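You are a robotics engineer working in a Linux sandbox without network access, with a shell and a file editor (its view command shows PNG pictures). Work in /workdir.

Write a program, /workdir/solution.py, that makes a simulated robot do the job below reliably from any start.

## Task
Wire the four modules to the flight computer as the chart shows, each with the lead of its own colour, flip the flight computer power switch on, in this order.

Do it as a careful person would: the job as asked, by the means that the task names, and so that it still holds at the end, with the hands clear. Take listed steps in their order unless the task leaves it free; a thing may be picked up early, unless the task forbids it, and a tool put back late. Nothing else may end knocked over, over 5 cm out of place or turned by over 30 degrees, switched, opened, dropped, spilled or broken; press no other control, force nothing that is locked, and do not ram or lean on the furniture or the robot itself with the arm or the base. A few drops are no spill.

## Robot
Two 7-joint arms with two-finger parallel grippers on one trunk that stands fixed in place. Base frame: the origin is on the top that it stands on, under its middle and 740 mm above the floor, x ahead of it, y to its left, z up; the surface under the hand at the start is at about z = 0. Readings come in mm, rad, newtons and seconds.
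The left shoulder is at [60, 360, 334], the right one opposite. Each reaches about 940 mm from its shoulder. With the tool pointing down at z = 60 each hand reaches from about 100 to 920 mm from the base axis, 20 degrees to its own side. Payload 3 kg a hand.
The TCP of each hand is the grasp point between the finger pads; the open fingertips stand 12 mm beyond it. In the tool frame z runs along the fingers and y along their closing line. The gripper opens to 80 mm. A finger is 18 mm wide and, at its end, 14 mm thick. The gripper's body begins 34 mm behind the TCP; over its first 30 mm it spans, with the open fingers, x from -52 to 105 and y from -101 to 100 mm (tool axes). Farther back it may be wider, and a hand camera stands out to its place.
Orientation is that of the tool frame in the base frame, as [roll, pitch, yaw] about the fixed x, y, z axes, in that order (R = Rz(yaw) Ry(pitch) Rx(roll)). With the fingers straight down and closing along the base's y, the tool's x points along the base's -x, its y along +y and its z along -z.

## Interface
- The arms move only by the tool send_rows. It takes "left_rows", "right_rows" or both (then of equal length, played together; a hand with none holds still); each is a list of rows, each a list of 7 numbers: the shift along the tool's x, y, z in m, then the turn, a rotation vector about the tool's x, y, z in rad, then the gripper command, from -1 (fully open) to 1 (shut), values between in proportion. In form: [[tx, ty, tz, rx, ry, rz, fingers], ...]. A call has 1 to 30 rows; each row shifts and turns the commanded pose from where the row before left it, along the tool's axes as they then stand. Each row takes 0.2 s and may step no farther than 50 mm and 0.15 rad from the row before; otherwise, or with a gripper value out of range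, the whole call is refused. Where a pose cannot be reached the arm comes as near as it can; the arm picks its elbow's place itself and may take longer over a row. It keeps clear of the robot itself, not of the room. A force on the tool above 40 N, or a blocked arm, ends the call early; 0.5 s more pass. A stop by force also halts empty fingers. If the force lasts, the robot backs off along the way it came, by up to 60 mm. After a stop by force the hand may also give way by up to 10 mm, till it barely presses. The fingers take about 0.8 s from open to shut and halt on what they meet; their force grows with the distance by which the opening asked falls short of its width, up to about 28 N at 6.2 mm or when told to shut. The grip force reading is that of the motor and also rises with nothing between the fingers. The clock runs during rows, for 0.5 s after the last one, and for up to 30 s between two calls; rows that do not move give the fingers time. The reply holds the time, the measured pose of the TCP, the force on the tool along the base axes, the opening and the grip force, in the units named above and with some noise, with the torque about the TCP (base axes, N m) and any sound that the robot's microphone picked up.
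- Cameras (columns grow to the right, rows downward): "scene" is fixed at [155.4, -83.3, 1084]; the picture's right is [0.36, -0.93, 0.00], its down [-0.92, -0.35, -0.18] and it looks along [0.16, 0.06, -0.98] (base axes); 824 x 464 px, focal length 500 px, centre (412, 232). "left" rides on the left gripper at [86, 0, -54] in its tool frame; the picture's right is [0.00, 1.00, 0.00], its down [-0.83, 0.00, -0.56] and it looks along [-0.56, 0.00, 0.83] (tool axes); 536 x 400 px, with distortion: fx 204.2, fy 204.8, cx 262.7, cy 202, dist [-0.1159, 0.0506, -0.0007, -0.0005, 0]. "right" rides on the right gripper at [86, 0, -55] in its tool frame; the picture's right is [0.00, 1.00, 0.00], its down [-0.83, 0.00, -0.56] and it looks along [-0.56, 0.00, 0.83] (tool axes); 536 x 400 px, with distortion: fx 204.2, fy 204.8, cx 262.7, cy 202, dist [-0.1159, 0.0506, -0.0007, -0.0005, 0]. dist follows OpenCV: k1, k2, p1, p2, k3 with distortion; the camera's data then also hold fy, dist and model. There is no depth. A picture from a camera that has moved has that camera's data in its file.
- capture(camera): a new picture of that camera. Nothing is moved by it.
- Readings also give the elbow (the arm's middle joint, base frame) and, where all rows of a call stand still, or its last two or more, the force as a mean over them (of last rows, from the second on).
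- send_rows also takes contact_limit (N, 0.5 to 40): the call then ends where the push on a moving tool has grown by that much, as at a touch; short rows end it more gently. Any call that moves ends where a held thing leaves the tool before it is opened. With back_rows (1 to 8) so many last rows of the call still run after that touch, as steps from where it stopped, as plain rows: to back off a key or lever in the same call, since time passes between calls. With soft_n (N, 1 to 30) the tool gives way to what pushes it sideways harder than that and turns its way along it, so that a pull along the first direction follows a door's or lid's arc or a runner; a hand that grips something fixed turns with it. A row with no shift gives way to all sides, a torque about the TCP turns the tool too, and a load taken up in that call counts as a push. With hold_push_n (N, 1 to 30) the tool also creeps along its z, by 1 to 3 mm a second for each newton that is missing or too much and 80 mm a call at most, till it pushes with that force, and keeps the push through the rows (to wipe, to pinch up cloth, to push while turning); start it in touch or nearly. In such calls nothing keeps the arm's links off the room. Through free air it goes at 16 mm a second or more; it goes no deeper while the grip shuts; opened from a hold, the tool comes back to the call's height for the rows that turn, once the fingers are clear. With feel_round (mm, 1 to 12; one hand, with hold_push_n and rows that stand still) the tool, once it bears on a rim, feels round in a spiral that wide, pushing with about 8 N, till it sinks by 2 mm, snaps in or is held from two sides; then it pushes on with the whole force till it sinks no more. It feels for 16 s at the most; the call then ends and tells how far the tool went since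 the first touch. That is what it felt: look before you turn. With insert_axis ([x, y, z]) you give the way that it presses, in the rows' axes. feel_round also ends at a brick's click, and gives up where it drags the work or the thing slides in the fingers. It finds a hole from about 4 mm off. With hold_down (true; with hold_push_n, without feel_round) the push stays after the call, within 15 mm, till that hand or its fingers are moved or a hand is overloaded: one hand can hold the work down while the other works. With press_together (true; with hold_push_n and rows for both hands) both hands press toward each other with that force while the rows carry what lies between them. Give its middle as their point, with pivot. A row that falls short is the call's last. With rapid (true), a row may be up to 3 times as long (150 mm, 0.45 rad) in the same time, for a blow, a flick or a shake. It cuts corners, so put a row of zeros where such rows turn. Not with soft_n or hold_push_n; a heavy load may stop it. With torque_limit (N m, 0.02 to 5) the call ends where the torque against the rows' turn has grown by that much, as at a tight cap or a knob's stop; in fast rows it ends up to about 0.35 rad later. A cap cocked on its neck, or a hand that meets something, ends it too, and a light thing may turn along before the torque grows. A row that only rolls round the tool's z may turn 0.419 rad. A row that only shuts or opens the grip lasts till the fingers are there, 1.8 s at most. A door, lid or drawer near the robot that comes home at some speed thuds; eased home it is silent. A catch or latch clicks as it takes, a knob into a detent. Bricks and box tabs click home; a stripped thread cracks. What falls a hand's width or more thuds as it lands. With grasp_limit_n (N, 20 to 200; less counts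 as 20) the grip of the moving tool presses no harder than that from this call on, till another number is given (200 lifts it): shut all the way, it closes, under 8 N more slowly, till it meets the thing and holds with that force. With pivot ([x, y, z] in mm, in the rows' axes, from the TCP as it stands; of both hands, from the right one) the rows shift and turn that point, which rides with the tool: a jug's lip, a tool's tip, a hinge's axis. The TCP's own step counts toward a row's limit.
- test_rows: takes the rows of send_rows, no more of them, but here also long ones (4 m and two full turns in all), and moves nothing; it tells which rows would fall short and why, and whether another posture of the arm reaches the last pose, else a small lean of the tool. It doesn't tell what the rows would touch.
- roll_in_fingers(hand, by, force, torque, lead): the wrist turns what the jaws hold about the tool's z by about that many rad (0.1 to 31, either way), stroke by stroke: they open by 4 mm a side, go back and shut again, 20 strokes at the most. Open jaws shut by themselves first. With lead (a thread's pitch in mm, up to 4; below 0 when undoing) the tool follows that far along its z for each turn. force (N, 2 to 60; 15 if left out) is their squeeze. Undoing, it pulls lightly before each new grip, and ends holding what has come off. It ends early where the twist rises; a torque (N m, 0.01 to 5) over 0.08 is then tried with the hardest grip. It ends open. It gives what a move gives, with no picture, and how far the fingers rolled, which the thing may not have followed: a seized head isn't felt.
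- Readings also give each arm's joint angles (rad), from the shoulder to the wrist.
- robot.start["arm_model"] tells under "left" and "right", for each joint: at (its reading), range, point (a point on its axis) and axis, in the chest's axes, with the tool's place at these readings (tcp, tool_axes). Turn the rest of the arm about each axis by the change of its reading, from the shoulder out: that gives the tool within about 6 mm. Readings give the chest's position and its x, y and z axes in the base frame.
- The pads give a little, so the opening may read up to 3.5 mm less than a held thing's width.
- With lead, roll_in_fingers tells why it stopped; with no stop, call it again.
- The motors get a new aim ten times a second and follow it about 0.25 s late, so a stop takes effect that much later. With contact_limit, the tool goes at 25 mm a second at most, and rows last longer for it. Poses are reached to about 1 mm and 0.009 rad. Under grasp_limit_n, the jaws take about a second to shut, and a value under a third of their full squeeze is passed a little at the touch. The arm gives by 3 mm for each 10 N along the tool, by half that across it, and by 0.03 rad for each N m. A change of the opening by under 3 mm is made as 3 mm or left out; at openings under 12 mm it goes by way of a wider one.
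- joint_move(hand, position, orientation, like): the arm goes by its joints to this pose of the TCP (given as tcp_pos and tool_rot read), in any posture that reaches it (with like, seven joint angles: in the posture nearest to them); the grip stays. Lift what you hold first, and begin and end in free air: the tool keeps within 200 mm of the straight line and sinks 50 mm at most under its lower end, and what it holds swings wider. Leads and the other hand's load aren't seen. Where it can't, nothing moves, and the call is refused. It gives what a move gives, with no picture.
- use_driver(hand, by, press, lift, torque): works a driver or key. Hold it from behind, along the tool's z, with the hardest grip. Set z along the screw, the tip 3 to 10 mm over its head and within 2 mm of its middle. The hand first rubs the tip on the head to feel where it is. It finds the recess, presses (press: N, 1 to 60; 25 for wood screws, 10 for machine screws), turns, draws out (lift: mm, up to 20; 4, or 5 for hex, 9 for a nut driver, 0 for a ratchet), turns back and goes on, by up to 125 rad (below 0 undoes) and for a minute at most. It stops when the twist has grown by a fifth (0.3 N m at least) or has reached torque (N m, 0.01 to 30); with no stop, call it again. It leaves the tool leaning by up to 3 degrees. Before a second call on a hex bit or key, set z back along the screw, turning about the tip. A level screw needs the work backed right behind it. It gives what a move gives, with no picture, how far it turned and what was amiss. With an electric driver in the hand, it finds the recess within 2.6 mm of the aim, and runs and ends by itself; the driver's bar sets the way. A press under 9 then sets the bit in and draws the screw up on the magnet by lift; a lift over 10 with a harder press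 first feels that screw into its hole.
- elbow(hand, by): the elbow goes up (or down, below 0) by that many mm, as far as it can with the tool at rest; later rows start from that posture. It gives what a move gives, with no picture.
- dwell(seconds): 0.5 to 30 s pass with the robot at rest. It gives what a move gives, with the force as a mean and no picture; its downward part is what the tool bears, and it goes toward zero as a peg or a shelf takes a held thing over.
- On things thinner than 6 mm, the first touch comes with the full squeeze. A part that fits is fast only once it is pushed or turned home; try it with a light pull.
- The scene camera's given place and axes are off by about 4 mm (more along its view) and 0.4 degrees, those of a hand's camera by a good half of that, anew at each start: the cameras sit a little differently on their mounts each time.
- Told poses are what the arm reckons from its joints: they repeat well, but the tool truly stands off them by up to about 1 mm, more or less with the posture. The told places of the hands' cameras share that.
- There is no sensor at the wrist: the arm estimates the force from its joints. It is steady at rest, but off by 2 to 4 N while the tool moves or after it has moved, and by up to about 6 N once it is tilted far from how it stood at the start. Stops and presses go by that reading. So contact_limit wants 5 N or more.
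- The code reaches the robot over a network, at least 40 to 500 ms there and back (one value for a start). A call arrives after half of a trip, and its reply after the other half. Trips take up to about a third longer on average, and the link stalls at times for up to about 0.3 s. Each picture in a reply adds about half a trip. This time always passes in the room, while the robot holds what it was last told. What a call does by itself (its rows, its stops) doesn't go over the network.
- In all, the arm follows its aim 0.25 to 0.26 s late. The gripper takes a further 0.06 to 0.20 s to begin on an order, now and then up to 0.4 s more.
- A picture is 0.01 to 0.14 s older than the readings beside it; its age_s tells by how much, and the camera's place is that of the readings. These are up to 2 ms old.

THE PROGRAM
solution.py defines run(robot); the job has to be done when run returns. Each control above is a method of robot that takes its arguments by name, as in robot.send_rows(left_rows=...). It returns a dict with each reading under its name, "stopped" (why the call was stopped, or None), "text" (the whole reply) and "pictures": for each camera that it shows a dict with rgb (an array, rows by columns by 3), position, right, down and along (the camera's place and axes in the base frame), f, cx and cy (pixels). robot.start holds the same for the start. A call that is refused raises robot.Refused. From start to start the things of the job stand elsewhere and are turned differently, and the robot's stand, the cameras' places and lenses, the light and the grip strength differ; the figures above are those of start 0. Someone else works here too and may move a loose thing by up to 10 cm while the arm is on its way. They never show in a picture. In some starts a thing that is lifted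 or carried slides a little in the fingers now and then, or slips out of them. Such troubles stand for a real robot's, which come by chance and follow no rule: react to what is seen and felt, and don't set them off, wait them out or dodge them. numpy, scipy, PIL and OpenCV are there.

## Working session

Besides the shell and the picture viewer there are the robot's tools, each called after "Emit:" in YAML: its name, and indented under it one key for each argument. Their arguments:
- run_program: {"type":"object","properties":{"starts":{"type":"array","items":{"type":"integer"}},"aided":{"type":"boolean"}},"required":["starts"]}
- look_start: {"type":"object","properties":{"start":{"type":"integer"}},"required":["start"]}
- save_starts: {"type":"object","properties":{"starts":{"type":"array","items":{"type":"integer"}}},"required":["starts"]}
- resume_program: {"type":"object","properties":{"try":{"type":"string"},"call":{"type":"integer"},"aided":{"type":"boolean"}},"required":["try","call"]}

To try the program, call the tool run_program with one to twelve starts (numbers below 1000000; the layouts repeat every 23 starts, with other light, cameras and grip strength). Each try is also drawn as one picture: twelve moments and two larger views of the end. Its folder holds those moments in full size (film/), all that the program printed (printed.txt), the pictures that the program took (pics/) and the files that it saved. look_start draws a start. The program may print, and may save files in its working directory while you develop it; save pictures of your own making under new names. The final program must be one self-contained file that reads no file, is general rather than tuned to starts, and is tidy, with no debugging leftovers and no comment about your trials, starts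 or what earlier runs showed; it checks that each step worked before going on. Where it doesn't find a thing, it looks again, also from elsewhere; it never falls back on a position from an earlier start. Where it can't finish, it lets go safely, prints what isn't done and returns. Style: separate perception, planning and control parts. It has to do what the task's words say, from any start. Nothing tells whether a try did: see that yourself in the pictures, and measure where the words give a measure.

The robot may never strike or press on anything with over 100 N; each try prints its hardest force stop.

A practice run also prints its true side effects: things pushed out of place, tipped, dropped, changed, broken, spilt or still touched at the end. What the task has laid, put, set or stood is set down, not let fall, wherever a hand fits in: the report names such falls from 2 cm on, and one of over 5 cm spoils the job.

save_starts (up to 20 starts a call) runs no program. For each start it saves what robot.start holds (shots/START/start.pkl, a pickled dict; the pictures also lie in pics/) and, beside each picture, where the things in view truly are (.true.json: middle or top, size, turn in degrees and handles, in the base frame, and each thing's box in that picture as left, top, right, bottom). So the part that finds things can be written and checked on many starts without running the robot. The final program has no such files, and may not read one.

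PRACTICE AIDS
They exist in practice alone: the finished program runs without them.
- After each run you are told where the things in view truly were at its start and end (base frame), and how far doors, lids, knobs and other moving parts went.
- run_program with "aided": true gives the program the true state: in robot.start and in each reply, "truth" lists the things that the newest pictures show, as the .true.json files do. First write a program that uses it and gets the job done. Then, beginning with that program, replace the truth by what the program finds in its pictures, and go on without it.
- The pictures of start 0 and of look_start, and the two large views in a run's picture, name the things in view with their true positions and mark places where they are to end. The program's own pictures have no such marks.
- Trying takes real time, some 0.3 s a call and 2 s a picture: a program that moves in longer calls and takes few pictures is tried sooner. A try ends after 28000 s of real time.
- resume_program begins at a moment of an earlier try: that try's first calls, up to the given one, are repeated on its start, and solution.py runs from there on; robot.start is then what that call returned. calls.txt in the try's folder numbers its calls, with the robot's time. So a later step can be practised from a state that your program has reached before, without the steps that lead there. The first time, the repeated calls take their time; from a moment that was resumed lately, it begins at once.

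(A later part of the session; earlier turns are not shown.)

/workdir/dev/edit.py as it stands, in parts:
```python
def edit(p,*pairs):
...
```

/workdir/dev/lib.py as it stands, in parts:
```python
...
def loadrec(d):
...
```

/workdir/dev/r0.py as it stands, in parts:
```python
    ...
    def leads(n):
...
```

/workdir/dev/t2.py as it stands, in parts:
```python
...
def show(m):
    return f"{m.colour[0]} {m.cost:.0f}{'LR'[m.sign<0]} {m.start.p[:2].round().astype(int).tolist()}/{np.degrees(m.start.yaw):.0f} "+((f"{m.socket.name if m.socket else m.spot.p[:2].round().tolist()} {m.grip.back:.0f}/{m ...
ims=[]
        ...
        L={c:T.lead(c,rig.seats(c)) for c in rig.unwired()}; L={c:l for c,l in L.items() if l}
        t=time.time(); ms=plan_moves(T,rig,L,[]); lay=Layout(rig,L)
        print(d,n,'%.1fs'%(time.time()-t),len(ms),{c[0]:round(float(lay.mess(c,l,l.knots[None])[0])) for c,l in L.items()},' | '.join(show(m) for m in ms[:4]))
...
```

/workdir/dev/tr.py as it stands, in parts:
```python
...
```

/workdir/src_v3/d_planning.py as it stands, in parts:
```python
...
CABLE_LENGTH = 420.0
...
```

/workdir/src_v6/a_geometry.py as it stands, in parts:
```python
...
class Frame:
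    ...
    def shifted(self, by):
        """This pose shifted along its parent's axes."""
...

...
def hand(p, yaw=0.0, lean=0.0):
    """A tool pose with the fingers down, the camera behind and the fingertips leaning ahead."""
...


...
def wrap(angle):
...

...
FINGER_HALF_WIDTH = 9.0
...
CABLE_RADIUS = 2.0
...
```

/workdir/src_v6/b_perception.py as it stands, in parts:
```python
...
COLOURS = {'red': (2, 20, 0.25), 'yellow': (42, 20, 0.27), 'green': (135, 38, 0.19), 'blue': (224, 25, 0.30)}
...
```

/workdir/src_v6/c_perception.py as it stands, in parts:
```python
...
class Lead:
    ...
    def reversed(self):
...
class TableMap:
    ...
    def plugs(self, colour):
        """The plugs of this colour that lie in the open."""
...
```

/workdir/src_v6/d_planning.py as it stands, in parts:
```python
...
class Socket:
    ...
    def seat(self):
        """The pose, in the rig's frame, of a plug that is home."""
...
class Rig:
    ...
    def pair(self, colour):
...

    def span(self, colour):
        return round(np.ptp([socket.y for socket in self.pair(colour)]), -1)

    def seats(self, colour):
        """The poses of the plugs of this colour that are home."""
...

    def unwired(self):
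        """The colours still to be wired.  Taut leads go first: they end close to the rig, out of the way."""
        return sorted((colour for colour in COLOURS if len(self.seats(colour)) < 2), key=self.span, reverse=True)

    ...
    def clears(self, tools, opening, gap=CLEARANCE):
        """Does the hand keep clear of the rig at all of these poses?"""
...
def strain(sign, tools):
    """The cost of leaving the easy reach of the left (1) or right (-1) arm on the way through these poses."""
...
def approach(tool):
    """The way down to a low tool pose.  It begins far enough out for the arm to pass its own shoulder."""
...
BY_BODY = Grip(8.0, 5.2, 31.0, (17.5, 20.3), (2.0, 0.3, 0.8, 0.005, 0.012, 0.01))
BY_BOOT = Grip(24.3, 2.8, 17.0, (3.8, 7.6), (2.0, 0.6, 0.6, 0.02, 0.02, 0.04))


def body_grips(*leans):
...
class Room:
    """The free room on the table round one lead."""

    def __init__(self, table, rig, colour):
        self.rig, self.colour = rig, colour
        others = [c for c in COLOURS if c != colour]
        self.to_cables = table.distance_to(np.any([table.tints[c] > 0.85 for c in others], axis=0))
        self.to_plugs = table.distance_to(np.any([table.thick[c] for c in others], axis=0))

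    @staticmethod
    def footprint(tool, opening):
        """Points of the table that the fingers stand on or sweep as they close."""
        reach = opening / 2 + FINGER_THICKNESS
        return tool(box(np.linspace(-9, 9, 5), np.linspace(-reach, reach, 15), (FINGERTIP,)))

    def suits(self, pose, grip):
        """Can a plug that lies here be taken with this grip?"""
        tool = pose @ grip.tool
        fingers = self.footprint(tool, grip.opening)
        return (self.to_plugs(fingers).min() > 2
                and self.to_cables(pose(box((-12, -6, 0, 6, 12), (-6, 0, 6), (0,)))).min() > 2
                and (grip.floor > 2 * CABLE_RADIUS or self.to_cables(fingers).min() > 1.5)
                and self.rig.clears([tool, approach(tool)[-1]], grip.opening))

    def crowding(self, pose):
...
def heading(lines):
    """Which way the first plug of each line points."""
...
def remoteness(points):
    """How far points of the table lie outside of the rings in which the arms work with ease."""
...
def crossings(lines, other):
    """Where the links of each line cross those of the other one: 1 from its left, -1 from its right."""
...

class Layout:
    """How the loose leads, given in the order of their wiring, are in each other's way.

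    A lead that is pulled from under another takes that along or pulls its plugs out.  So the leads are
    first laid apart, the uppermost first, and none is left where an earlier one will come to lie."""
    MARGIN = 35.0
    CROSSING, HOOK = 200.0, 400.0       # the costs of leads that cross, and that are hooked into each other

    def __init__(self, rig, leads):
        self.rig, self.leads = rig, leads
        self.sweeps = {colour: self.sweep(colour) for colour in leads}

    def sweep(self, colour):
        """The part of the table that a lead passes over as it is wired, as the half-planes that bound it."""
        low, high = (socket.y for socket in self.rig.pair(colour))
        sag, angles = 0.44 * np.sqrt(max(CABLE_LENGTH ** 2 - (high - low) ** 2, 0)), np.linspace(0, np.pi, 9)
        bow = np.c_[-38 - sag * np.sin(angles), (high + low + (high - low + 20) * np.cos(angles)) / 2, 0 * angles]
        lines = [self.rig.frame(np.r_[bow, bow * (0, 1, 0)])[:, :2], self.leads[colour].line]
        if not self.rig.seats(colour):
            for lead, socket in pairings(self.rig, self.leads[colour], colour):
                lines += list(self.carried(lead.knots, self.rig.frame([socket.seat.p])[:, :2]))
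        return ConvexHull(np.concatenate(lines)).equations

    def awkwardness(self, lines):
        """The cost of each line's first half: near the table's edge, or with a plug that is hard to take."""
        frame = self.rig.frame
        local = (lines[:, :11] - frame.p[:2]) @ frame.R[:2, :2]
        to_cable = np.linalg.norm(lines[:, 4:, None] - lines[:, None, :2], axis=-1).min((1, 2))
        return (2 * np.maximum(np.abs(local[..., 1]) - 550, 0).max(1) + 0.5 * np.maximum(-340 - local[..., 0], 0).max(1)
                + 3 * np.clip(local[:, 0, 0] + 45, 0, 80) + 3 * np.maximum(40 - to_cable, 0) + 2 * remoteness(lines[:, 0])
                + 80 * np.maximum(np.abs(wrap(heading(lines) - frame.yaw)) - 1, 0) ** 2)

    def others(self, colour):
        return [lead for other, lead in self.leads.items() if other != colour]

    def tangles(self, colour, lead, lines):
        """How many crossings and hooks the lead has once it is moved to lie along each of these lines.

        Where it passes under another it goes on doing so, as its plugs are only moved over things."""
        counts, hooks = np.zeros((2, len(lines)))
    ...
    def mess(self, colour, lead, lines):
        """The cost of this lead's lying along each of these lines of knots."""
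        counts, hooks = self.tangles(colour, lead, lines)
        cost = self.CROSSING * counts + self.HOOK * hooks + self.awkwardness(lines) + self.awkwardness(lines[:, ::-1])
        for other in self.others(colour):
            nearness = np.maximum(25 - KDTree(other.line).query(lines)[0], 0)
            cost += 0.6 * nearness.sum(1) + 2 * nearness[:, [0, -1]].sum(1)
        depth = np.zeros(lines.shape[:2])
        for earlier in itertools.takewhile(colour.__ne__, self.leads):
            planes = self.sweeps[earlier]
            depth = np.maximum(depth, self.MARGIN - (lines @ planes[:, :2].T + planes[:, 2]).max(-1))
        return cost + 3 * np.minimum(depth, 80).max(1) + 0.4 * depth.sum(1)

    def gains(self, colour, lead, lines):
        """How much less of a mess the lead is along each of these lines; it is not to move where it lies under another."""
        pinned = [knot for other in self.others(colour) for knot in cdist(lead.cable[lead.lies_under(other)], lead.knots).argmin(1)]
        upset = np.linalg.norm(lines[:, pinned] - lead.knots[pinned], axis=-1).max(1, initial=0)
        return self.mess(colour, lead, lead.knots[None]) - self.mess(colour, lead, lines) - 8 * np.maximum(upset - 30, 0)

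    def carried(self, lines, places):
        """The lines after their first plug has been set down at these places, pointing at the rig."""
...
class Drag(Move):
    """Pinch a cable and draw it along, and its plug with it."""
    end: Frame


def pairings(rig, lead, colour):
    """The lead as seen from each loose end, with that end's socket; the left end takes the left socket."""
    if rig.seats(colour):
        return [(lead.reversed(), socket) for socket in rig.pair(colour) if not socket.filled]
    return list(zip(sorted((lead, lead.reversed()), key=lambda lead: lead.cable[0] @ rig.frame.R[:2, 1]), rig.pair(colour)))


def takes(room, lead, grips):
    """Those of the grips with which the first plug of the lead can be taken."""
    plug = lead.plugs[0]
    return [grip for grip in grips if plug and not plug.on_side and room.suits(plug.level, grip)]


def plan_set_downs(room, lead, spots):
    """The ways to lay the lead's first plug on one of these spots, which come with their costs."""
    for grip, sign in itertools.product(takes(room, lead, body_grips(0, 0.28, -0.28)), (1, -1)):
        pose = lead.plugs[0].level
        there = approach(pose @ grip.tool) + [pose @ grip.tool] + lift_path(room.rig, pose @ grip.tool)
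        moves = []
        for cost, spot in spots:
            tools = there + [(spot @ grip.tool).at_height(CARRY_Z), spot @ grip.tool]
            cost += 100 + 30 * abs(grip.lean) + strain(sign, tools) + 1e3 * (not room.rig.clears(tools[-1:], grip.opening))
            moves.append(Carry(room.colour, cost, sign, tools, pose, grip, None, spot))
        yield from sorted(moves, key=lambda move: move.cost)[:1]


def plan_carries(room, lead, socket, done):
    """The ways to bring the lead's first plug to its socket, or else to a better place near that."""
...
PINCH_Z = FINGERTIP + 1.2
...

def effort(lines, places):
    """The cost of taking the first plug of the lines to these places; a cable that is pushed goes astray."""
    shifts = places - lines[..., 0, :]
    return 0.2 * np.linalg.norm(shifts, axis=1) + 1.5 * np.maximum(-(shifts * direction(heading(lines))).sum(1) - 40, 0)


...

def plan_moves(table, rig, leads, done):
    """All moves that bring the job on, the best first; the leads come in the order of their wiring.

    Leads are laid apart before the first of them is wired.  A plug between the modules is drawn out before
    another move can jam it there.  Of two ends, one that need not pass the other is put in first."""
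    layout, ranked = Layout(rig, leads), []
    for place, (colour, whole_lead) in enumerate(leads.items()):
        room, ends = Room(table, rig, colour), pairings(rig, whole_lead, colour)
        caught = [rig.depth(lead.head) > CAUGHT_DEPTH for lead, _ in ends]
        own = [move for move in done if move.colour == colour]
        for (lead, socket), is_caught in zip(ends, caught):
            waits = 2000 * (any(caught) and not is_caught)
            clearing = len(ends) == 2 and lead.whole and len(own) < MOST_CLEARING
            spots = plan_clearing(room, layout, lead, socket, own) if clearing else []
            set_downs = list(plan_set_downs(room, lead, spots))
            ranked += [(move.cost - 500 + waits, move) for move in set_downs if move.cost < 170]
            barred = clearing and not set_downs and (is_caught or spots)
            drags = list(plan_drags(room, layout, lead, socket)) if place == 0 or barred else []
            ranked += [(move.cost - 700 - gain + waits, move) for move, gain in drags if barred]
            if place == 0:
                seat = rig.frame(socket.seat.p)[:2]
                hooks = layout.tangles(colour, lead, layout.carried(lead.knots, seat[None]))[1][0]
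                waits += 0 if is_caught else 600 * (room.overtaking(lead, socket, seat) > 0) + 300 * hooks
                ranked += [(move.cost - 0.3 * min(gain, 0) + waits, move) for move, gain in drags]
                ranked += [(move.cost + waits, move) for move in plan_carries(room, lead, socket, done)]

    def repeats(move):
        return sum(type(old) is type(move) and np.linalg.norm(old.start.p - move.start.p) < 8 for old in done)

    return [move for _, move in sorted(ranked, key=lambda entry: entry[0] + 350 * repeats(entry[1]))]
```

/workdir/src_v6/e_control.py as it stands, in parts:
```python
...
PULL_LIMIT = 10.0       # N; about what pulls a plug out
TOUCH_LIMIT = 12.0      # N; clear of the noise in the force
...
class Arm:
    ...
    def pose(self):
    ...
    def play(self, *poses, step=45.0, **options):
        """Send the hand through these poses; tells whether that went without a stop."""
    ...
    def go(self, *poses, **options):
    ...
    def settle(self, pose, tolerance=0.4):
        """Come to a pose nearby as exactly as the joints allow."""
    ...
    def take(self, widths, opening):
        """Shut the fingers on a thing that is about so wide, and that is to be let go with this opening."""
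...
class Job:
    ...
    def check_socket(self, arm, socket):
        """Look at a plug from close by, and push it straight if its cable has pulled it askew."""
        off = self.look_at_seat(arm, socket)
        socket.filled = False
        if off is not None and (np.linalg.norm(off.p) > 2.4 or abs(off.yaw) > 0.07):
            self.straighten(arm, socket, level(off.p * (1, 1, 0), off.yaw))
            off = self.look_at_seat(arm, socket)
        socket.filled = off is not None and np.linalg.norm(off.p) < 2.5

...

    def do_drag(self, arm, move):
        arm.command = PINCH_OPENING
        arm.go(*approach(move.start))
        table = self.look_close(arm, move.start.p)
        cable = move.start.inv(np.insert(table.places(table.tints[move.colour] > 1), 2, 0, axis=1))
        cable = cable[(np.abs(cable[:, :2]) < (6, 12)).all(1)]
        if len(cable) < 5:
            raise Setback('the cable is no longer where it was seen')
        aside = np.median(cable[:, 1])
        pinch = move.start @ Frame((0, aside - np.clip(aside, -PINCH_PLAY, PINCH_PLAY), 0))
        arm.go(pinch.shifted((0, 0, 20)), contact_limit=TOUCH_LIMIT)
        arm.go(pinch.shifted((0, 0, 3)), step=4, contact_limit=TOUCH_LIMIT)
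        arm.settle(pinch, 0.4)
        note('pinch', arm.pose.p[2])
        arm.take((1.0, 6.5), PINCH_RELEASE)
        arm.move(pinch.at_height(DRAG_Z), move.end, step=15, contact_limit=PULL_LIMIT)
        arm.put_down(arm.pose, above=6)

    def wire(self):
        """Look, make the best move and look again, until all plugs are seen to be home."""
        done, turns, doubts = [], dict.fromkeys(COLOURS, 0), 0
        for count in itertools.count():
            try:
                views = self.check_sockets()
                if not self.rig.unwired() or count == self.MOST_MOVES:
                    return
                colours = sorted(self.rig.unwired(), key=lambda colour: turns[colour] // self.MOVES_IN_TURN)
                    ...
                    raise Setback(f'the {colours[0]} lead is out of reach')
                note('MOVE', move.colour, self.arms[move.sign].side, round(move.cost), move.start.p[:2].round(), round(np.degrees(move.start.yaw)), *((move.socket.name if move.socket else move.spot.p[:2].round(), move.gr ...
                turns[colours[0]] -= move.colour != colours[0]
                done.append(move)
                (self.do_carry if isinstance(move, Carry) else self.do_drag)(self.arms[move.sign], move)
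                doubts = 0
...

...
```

View /workdir/v/a.png

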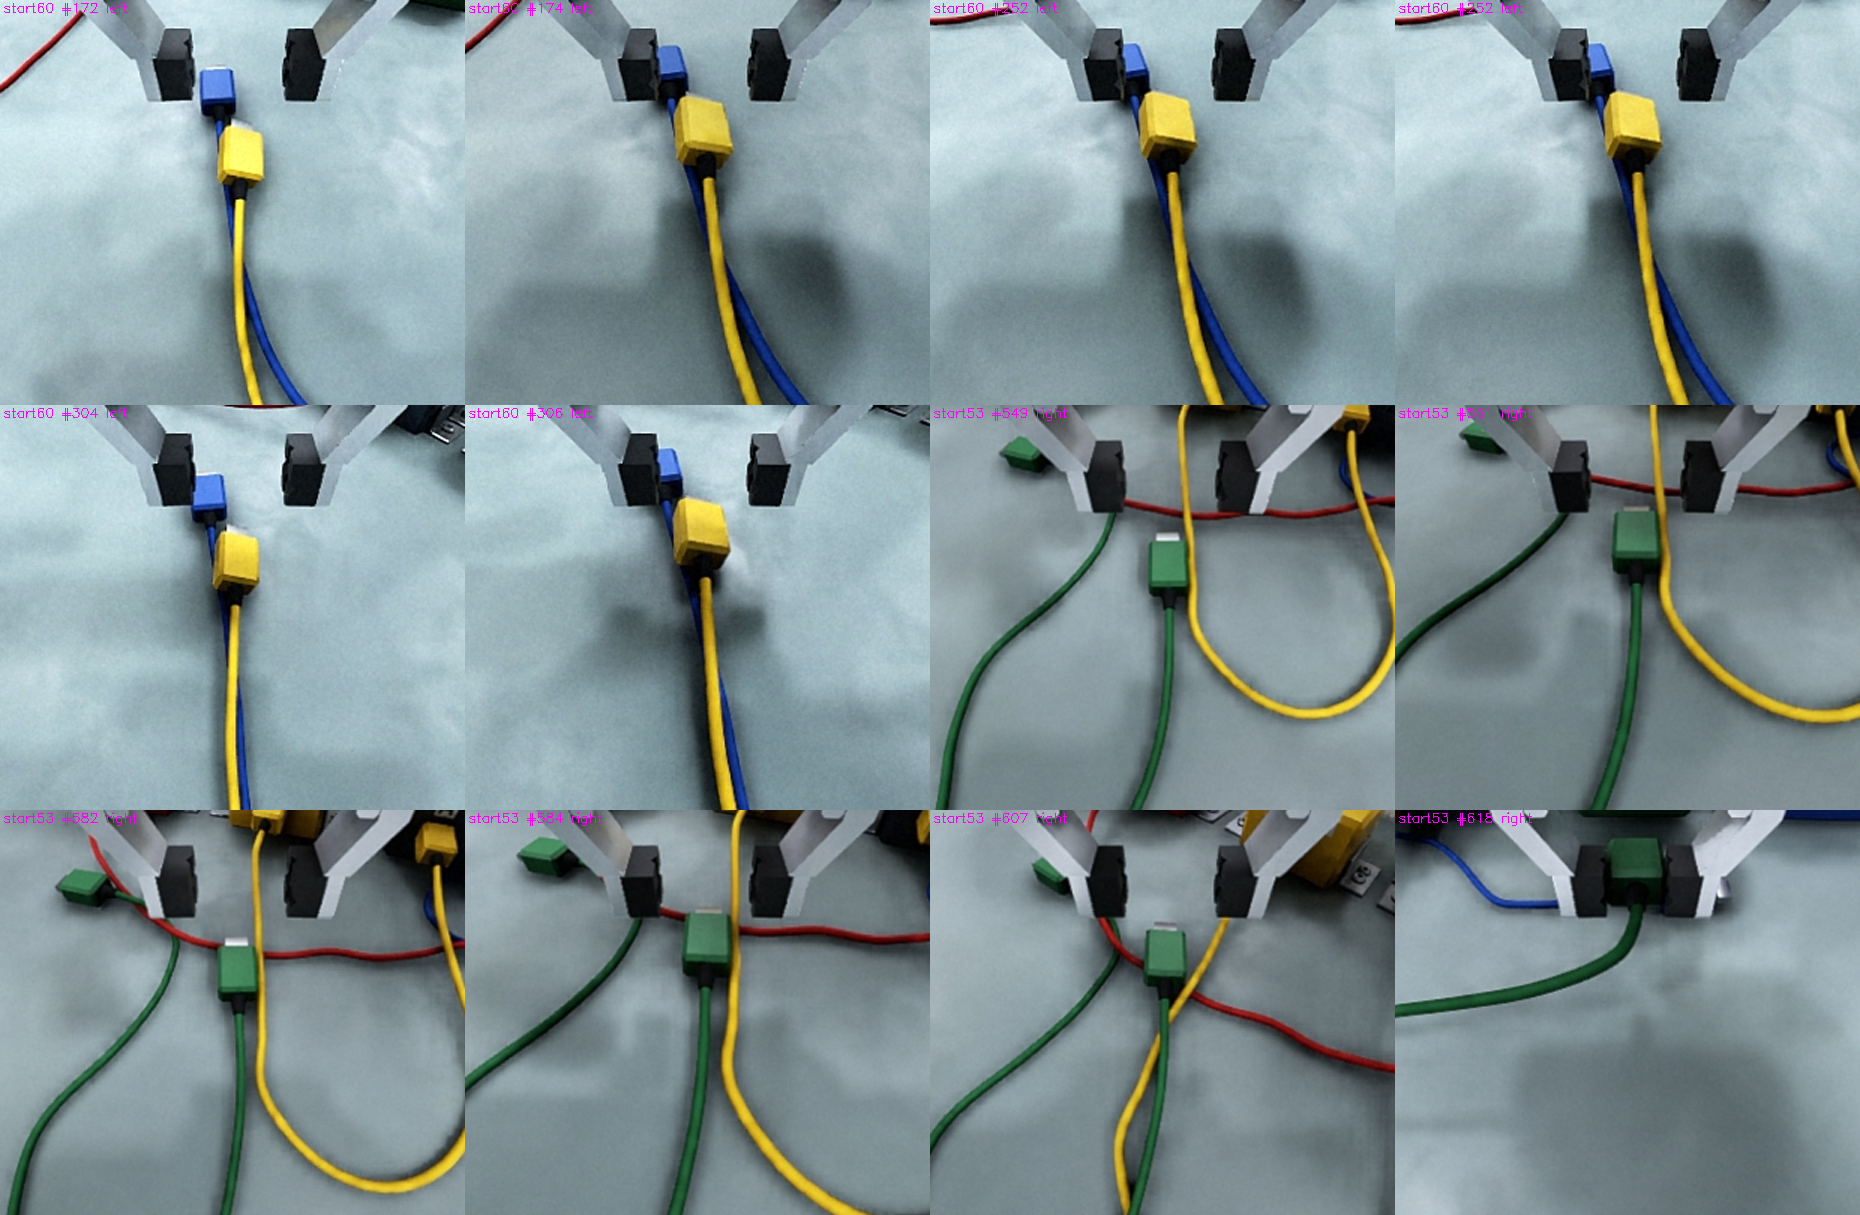

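```bash
cd /workdir && python3 dev/tr.py 025_start53:552-566 2>&1 | cut -c1-200;  python3 dev/tr.py 025_start53:585-594 2>&1 | cut -c1-200; python3 - <<'EOF'
exec(open('/workdir/dev/lib.py').read())
import re
# widths after every closing
from collections import Counter
C=Counter()
for d in sorted(glob.glob('/workdir/runs/02[125]_*')):
    rec=loadrec(d); last={'left':80,'right':80}
    for n,(name,kw,r) in enumerate(rec):
        for s in ('left','right'):
            rows=kw.get(s+'_rows')
            if name=='send_rows' and rows and len(rows)==1 and rows[0][6]==1 and last[s]<1 and s+'_grip_width' in r:
                C[round(r[s+'_grip_width']*2)/2]+=1
            if name=='send_rows' and rows: last[s]=rows[-1][6]
print(sorted(C.items()))
EOF
```

```text
552 send_ r 1 917.0 [288.  216.7  29.5] yl 0.30 -0.00 F [ 0  0 -2] w 31.6 q [ 0.9  0.7  0.3  1.9 -0.4  0.6  1.1]   
553 send_ r 1 917.9 [288.  216.6  29.4] yl 0.29 -0.00 F [ 0  0 -2] w 31.6 q [ 0.9  0.7  0.3  1.9 -0.4  0.6  1.1]   
554 send_ r 1 918.9 [287.2 216.3  30.8] yl 0.29 -0.00 F [ 0  0 -2] w 31.6 q [ 0.9  0.7  0.3  1.9 -0.4  0.6  1.1]   
555 send_ r 5 920.6 [286.8 217.1  16.9] yl 0.30 -0.00 F [-1  0  0] w 31.6 q [ 0.9  0.8  0.3  1.9 -0.4  0.5  1.1]   
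556 send_ r 1 921.6 [288.1 217.4  17.3] yl 0.30 -0.00 F [0 0 0] w 31.6 q [ 0.9  0.8  0.3  1.9 -0.4  0.5  1.1]   
557 send_ r 1 922.5 [286.7 217.1  17.1] yl 0.29 0.00 F [ 0  0 -1] w 31.6 q [ 0.9  0.8  0.3  1.9 -0.4  0.6  1.1]   
558 send_ r 1 923.5 [286.7 216.9  17. ] yl 0.29 -0.00 F [0 0 0] w 31.6 q [ 0.9  0.8  0.3  1.9 -0.4  0.6  1.1]   
559 send_ r 1 924.8 [287.4 217.8  18.6] yl 0.29 -0.00 F [ 0 -1  0] w 13.5 q [ 0.9  0.7  0.3  1.9 -0.4  0.6  1.1] STOP  
560 send_ r 1 926.4 [287.6 217.7  18.5] yl 0.29 -0.00 F [ 0 -1  0] w 3.0 q [ 0.9  0.7  0.3  1.9 -0.4  0.6  1.1]   
561 send_ r 1 927.4 [287.6 217.7  18.5] yl 0.29 -0.00 F [ 0 -1  0] w 3.0 q [ 0.9  0.7  0.3  1.9 -0.4  0.6  1.1]   
562 send_ r 1 928.9 [287.5 217.7  18.5] yl 0.29 -0.00 F [ 0 -1  0] w 31.1 q [ 0.9  0.7  0.3  1.9 -0.4  0.6  1.1]   
563 send_ r 3 930.3 [287.9 217.5  48.7] yl 0.29 0.00 F [ 1 -1 -2] w 31.1 q [ 0.9  0.7  0.3  1.9 -0.3  0.6  1.1]   
564 send_ r 6 932.2 [399.3 217.8 159.8] yl 0.30 -0.00 F [ 1  0 -2] w 31.1 q [ 0.7  0.6  0.3  1.7 -0.2  0.9  0.9]   
565 send_ l 18 936.6 [340.5 560.5 299.5] yl 0.00 0.00 F [ 2 -2 -1] w 79.9 q [-0.1 -0.7 -0.5  2.7 -0.3  1.1 -0.3]   
565 send_ r 18 936.6 [ 336.9 -559.   296.5] yl 0.00 -0.00 F [ 1 -1 -1] w 31.1 q [-0.2 -0.7 -0.4  2.7 -0.3  1.1 -0.4]   
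566 send_ l 10 939.5 [397.6 249.7 230.2] yl 0.00 -0.15 F [ 1 -1  0] w 79.9 q [ 0.3 -0.4  0.   2.7  0.1  0.9  0.3]   
566 send_ r 10 939.5 [ 402.2 -152.2  227. ] yl -0.01 -0.15 F [ 1  0 -1] w 79.9 q [ 0.3 -0.2  0.2  2.6  0.1  0.9  0.4]   
585 send_ r 1 964.8 [312.8 225.2  30.7] yl 0.33 0.00 F [0 0 0] w 30.8 q [ 0.9  0.8  0.3  1.8 -0.4  0.6  1.1]   
586 send_ r 1 966.3 [311.7 224.9  30.3] yl 0.33 0.00 F [-1  0 -1] w 30.8 q [ 0.9  0.8  0.3  1.8 -0.4  0.6  1.1]   
587 send_ r 5 968.0 [312.2 225.4  16.9] yl 0.33 0.00 F [ 1  0 -1] w 30.8 q [ 0.9  0.8  0.3  1.8 -0.4  0.6  1.1]   
588 send_ r 1 969.6 [312.4 225.3  17.2] yl 0.33 0.00 F [0 0 0] w 3.2 q [ 0.9  0.8  0.3  1.8 -0.4  0.6  1.1]   
589 send_ r 1 970.5 [312.3 225.3  17.2] yl 0.33 -0.00 F [ 0 -1  0] w 3.2 q [ 0.9  0.8  0.3  1.8 -0.4  0.6  1.1]   
590 send_ r 1 971.4 [311.9 225.3  18. ] yl 0.33 -0.00 F [0 0 0] w 3.2 q [ 0.9  0.8  0.3  1.8 -0.4  0.6  1.1]   
591 send_ r 1 972.8 [311.9 225.3  18. ] yl 0.33 -0.00 F [0 0 0] w 31.3 q [ 0.9  0.8  0.3  1.8 -0.4  0.6  1.1]   
592 send_ r 3 974.1 [312.6 225.6  48.7] yl 0.33 0.00 F [ 1  0 -2] w 31.3 q [ 0.9  0.7  0.3  1.8 -0.4  0.6  1.1]   
593 send_ r 5 975.9 [399.5 225.9 159.8] yl 0.33 -0.01 F [ 0  0 -2] w 31.3 q [ 0.7  0.6  0.4  1.7 -0.3  0.9  0.9]   
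594 send_ l 18 980.4 [340.7 560.1 299.2] yl -0.00 -0.00 F [ 1 -1  0] w 79.9 q [-0.1 -0.7 -0.5  2.7 -0.3  1.1 -0.4]   
594 send_ r 18 980.4 [ 338.8 -560.9  298.3] yl 0.00 0.00 F [0 0 0] w 31.3 q [-0.2 -0.7 -0.4  2.7 -0.3  1.  -0.4]   
[(2.0, 9), (2.5, 61), (3.0, 70), (3.5, 2), (5.0, 1), (5.5, 5), (6.0, 23), (6.5, 2), (13.5, 1), (19.0, 465), (19.5, 63), (21.0, 1), (21.5, 2), (22.5, 1)]
```

```bash
cd /workdir && cat > /tmp/e2.py <<'EOF'
exec(open('/workdir/dev/edit.py').read())
edit('d_planning.py',
# order
('''        return sorted((colour for colour in COLOURS if len(self.seats(colour)) < 2), key=self.span, reverse=True)''',
'''        return sorted((colour for colour in COLOURS if len(self.seats(colour)) < 2), key=self.urgency, reverse=True)'''),
('''    def span(self, colour):
        return round(np.ptp([socket.y for socket in self.pair(colour)]), -1)

''',''),
('''    def unwired(self):
        """The colours still to be wired.  Taut leads go first: they end close to the rig, out of the way."""
''','''    def urgency(self, colour):
        """Taut leads go first: they end close to the rig, out of the way.  Then one that is begun."""
        return round(np.ptp([socket.y for socket in self.pair(colour)]) / 25), len(self.seats(colour))

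    def unwired(self):
        """The colours still to be wired, in their order."""
'''),
(('    def __init__(self, rig, leads):\n        self.rig, self.leads = rig, leads','    def others(self'),
'''    def __init__(self, rig, leads):
        self.rig, self.leads = rig, leads
        self.bows = {colour: ConvexHull(self.bow(colour)) for colour in leads}
        self.sweeps = {colour: ConvexHull(self.sweep(colour)) for colour in leads}

    def bow(self, colour):
        """Points round the part of the table that a lead encloses once it is wired."""
        low, high = (socket.y for socket in self.rig.pair(colour))
        sag, angles = 0.44 * np.sqrt(max(CABLE_LENGTH ** 2 - (high - low) ** 2, 0)), np.linspace(0, np.pi, 9)
        bow = np.c_[-38 - sag * np.sin(angles), (high + low + (high - low + 20) * np.cos(angles)) / 2, 0 * angles]
        return self.rig.frame(np.r_[bow, bow * (0, 1, 0)])[:, :2]

    def sweep(self, colour):
        """Points round the part of the table that a lead passes over as it is wired."""
        lines = [self.bow(colour), self.leads[colour].line]
        if not self.rig.seats(colour):
            for lead, socket in pairings(self.rig, self.leads[colour], colour):
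                lines += list(self.carried(lead.knots, self.rig.frame([socket.seat.p])[:, :2]))
        return np.concatenate(lines)

    def awkwardness(self, lines):
        """The cost of each line's first half: near the table's edge or the rig, or with a plug that is hard to take."""
        frame = self.rig.frame
        depth, aside = np.moveaxis((lines[:, :11] - frame.p[:2]) @ frame.R[:2, :2], -1, 0)
        to_cable = np.linalg.norm(lines[:, 4:, None] - lines[:, None, :2], axis=-1).min((1, 2))
        return (2 * np.maximum(np.abs(aside) - 550, 0).max(1) + 0.5 * np.maximum(-340 - depth, 0).max(1)
                + 3 * np.clip(depth[:, 0] + 45, 0, 80) + 1.5 * np.clip(depth[:, 5:].max(1) + 90, 0, 80)
                + 3 * np.maximum(40 - to_cable, 0) + 2 * remoteness(lines[:, 0])
                + 80 * np.maximum(np.abs(wrap(heading(lines) - frame.yaw)) - 1, 0) ** 2)

'''),
(('        depth = np.zeros(lines.shape[:2])','    def gains(self'),
'''        swept, enclosed = np.zeros(lines.shape[:2]), np.zeros((len(lines), 2))
        for earlier in itertools.takewhile(colour.__ne__, self.leads):
            swept = np.maximum(swept, self.MARGIN - outside(self.sweeps[earlier], lines))
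            enclosed = np.maximum(enclosed, self.PLUG_MARGIN - outside(self.bows[earlier], lines[:, [0, -1]]))
        return cost + 3 * np.minimum(swept, 80).max(1) + 0.4 * swept.sum(1) + 6 * np.minimum(enclosed, 35).sum(1)

    def total_mess(self):
        return sum(self.mess(colour, lead, lead.knots[None])[0] for colour, lead in self.leads.items())

'''),
('''    MARGIN = 35.0
''','''    MARGIN, PLUG_MARGIN = 35.0, 60.0    # kept from the way of an earlier lead, and by plugs from where it ends
'''),
('''class Layout:
''','''def outside(hull, points):
    """About how far points lie outside of a convex hull; below 0 within it."""
    return (points @ hull.equations[:, :2].T + hull.equations[:, 2]).max(-1)


class Layout:
'''),
('''    end: Frame


def pairings''','''    end: Frame


class Rake(Drag):
    """Set the shut fingers down between a cable and the rig, and sweep the cable out."""


def pairings'''),
(('def pairings(','def takes('),
'''def pairings(rig, lead, colour):
    """The lead as seen from each loose end, with that end's socket.

    The ends are shared out so that, turned toward the rig, they leave a plain bow between them and no loop."""
    if rig.seats(colour):
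        return [(lead.reversed(), socket) for socket in rig.pair(colour) if not socket.filled]
    knots = lead.knots
    turns = wrap(rig.frame.yaw - heading(np.array([knots, knots[::-1]])))
    leftward = wrap(np.diff(np.angle(np.diff(knots @ (1, 1j))))).sum() + turns[1] - turns[0]
    if not lead.whole or np.triu(crossings(knots, knots), 2).any():
        leftward = (knots[1] - knots[-2]) @ rig.frame.R[:2, 1]
    return list(zip((lead.reversed(), lead) if leftward > 0 else (lead, lead.reversed()), rig.pair(colour)))


'''),
('''        pose = lead.plugs[0].level
        there = approach''','''        pose, grip = lead.plugs[0].level, replace(grip, widths=TILTED_WIDTHS)
        there = approach'''),
('''0.02, 0.02, 0.04))
''','''0.02, 0.02, 0.04))
TILTED_WIDTHS = (17.5, 21.8)        # a plug that is only to be set down may be held a little tilted
'''),
('''def effort(lines, places):''','''def plan_rakes(room, lead):
    """The ways to sweep the cable out where it runs so close along the rig that the hand cannot pinch it."""
    rig, cable, lean = room.rig, lead.cable, 0.28
    height = PINCH_Z + FINGER_HALF_WIDTH * np.sin(lean)
    for k, beyond in itertools.product(range(3, min(len(cable) - 10, 40), 3), (14, 22)):
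        tool = hand((*cable[k], height), rig.frame.yaw, lean).shifted(beyond * rig.frame.R[:, 0])
        fingers, askew = room.footprint(tool, 0), abs(np.cos(heading(cable[[k - 2, k + 2]]) - rig.frame.yaw))
        free = min(room.to_cables(fingers).min(), cdist(fingers[:, :2], lead.line).min() - CABLE_RADIUS)
        if rig.depth(cable[k]) > -115 and askew < 0.7 and free > 3 and rig.clears([tool, approach(tool)[-1]], 0):
            shifts = -np.arange(20, 121, 10)[:, None] * rig.frame.R[:, 0]
            clear = np.cumprod([room.to_cables(fingers + shift).min() > 0 for shift in shifts]).sum()
            end = tool.shifted(shifts[max(clear - 2, 3)])
            tools = approach(tool) + [tool, end, approach(end)[-1]]
            for sign in (1, -1):
                yield Rake(room.colour, 550 + 1.5 * k + 30 * askew - 10 * clear + strain(sign, tools), sign, tools, tool, end)


def effort(lines, places):'''),
('''    layout, ranked = Layout(rig, leads), []
    for place, (colour, whole_lead) in enumerate(leads.items()):
''','''    layout, ranked = plan_order(rig, leads), []
    for place, (colour, whole_lead) in enumerate(layout.leads.items()):
'''),
('''def plan_moves(''','''def plan_order(rig, leads):
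    """The leads' layout, with equally urgent ones in the order that leaves the least to be cleared."""
    orders = [order for order in itertools.permutations(leads)
              if list(map(rig.urgency, order)) == list(map(rig.urgency, leads))]
    return min((Layout(rig, {colour: leads[colour] for colour in order}) for order in orders), key=Layout.total_mess)


def plan_moves('''),
('''                ranked += [(move.cost + waits, move) for move in plan_carries(room, lead, socket, done)]
''','''                ranked += [(move.cost + waits, move)
                           for move in (*plan_carries(room, lead, socket, done), *plan_rakes(room, lead))]
'''),
)
edit('e_control.py',
('''(np.linalg.norm(off.p) > 2.4 or abs(off.yaw) > 0.07):''','''(off.p[0] < -0.8 or np.linalg.norm(off.p) > 2.4 or abs(off.yaw) > 0.07):'''),
('''and push it straight if its cable has pulled it askew."""''','''and push it home again if its cable has pulled it askew or back."""'''),
('''    def wire(self):''','''    def do_rake(self, arm, move):
        arm.command = 0
        arm.go(*approach(move.start))
        self.touch_down(arm, move.start)
        arm.move(move.end, step=15, contact_limit=PULL_LIMIT)
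        arm.play(arm.pose.shifted(self.rig.frame.R @ (8, 0, 30)), step=15)

    def wire(self):'''),
('''        arm.go(pinch.shifted((0, 0, 20)), contact_limit=TOUCH_LIMIT)
        arm.go(pinch.shifted((0, 0, 3)), step=4, contact_limit=TOUCH_LIMIT)
        arm.settle(pinch, 0.4)
''','''        self.touch_down(arm, pinch)
'''),
('''    def do_drag(self''','''    @staticmethod
    def touch_down(arm, pose):
        """Bring the fingertips down to a pose just over the table."""
        arm.go(pose.shifted((0, 0, 20)), contact_limit=TOUCH_LIMIT)
        arm.go(pose.shifted((0, 0, 3)), step=4, contact_limit=TOUCH_LIMIT)
        arm.settle(pose)

    def do_drag(self'''),
("(self.do_carry if isinstance(move, Carry) else self.do_drag)(self.arms[move.sign], move)","{Carry: self.do_carry, Drag: self.do_drag, Rake: self.do_rake}[type(move)](self.arms[move.sign], move)"),
("else ('drag', move.end.p[:2].round())","else ('drag' if type(move) is Drag else 'RAKE', move.end.p[:2].round())"),
)
EOF
python3 /tmp/e2.py && sed -i 's/f"drag {m.end/f"{type(m).__name__} {m.end/; s/lay=Layout(rig,L)/lay=plan_order(rig,L); L=lay.leads/' dev/t2.py && python3 dev/t2.py 025_start53:135,179,314,343,475 025_start49:186,215 025_start39:180,255 025_start60:322
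```

```text
025_start53 132 2.9s 78 {'r': 283, 'b': 887, 'y': 483, 'g': 1525} b -623R [329, -101]/-41 [365.0, -251.0] 8/-0.28 | b -618L [329, -101]/-41 [365.0, -251.0] 8/0 | b -610L [329, -101]/-41 [365.0, -251.0] 8/-0.28 | b -610L [329, -101]/-41 [365.0, -251.0] 8/0.28
025_start53 177 2.8s 72 {'r': 216, 'b': 552, 'y': 329, 'g': 1523} g -104R [366, 48]/-17 [264.0, -1.0] 8/0 | g -104L [366, 48]/-17 [264.0, -1.0] 8/0 | g -96R [366, 48]/-17 [264.0, -1.0] 8/0.28 | g -96R [366, 48]/-17 [264.0, -1.0] 8/-0.28
025_start53 312 2.3s 58 {'b': 334, 'g': 56, 'y': 323} y -2R [367, -303]/7 [315.0, -301.0] 8/-0.28 | y 6L [367, -303]/7 [315.0, -301.0] 8/0 | y 15L [367, -303]/7 [315.0, -301.0] 8/0.28 | y 31L [367, -303]/7 [315.0, -301.0] 8/-0.28
025_start53 342 0.6s 21 {'b': 454, 'g': 57, 'y': 250} y 22L [294, -226]/-1 [240.0, -176.0] 8/0 | y 31L [294, -226]/-1 [240.0, -176.0] 8/-0.28 | y 31L [294, -226]/-1 [240.0, -176.0] 8/0.28 | y 35R [368, -303]/7 [315.0, -301.0] 8/-0.28
025_start53 470 0.7s 21 {'b': 459, 'g': 56, 'y': 258} y 15L [295, -225]/-0 [240.0, -176.0] 8/0 | y 24L [295, -225]/-0 [240.0, -176.0] 8/-0.28 | y 24L [295, -225]/-0 [240.0, -176.0] 8/0.28 | y 31R [366, -303]/7 [315.0, -301.0] 8/-0.28
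025_start49 184 1.4s 27 {'r': 123, 'b': 348, 'g': 99, 'y': 299} y 13R [403, -403]/26 [389.0, -500.0] 8/0 | y 21R [403, -403]/26 [389.0, -500.0] 8/-0.28 | y 124R [403, -403]/26 [389.0, -500.0] 8/0.28 | r 8L [248, 18]/34 the red module 8/0.28
025_start49 215 2.2s 95 {'b': 235, 'y': 298, 'g': 14} b 200R [326, -138]/31 Drag [287.0, -92.0] | b 194R [338, -129]/34 Drag [292.0, -91.0] | b 204R [313, -144]/21 Drag [271.0, -101.0] | b 204L [326, -138]/31 Drag [287.0, -92.0]
025_start39 178 2.7s 52 {'r': 0, 'b': 165, 'y': 685, 'g': 0} y -244R [395, -317]/30 [390.0, -500.0] 8/0 | y 25R [395, -317]/30 [390.0, -500.0] 8/0.28 | r 4R [340, 54]/18 port E 8/0.14 | r 7L [340, 54]/18 port E 8/0.14
025_start39 255 2.0s 58 {'b': 63, 'y': 791, 'g': 0} y -330R [395, -317]/29 [390.0, -500.0] 8/0 | y -60R [395, -317]/29 [390.0, -500.0] 8/0.28 | b 0L [190, -104]/-5 port C 8/0 | b 4L [190, -104]/-5 port C 8/0.14
025_start60 321 2.6s 54 {'b': 1, 'y': 102, 'g': 23} b 0L [290, -64]/64 port C 8/0 | b 0R [390, -273]/18 the blue module 8/0 | b 1R [290, -64]/64 port C 8/0 | b 4L [290, -64]/64 port C 8/0.14
```

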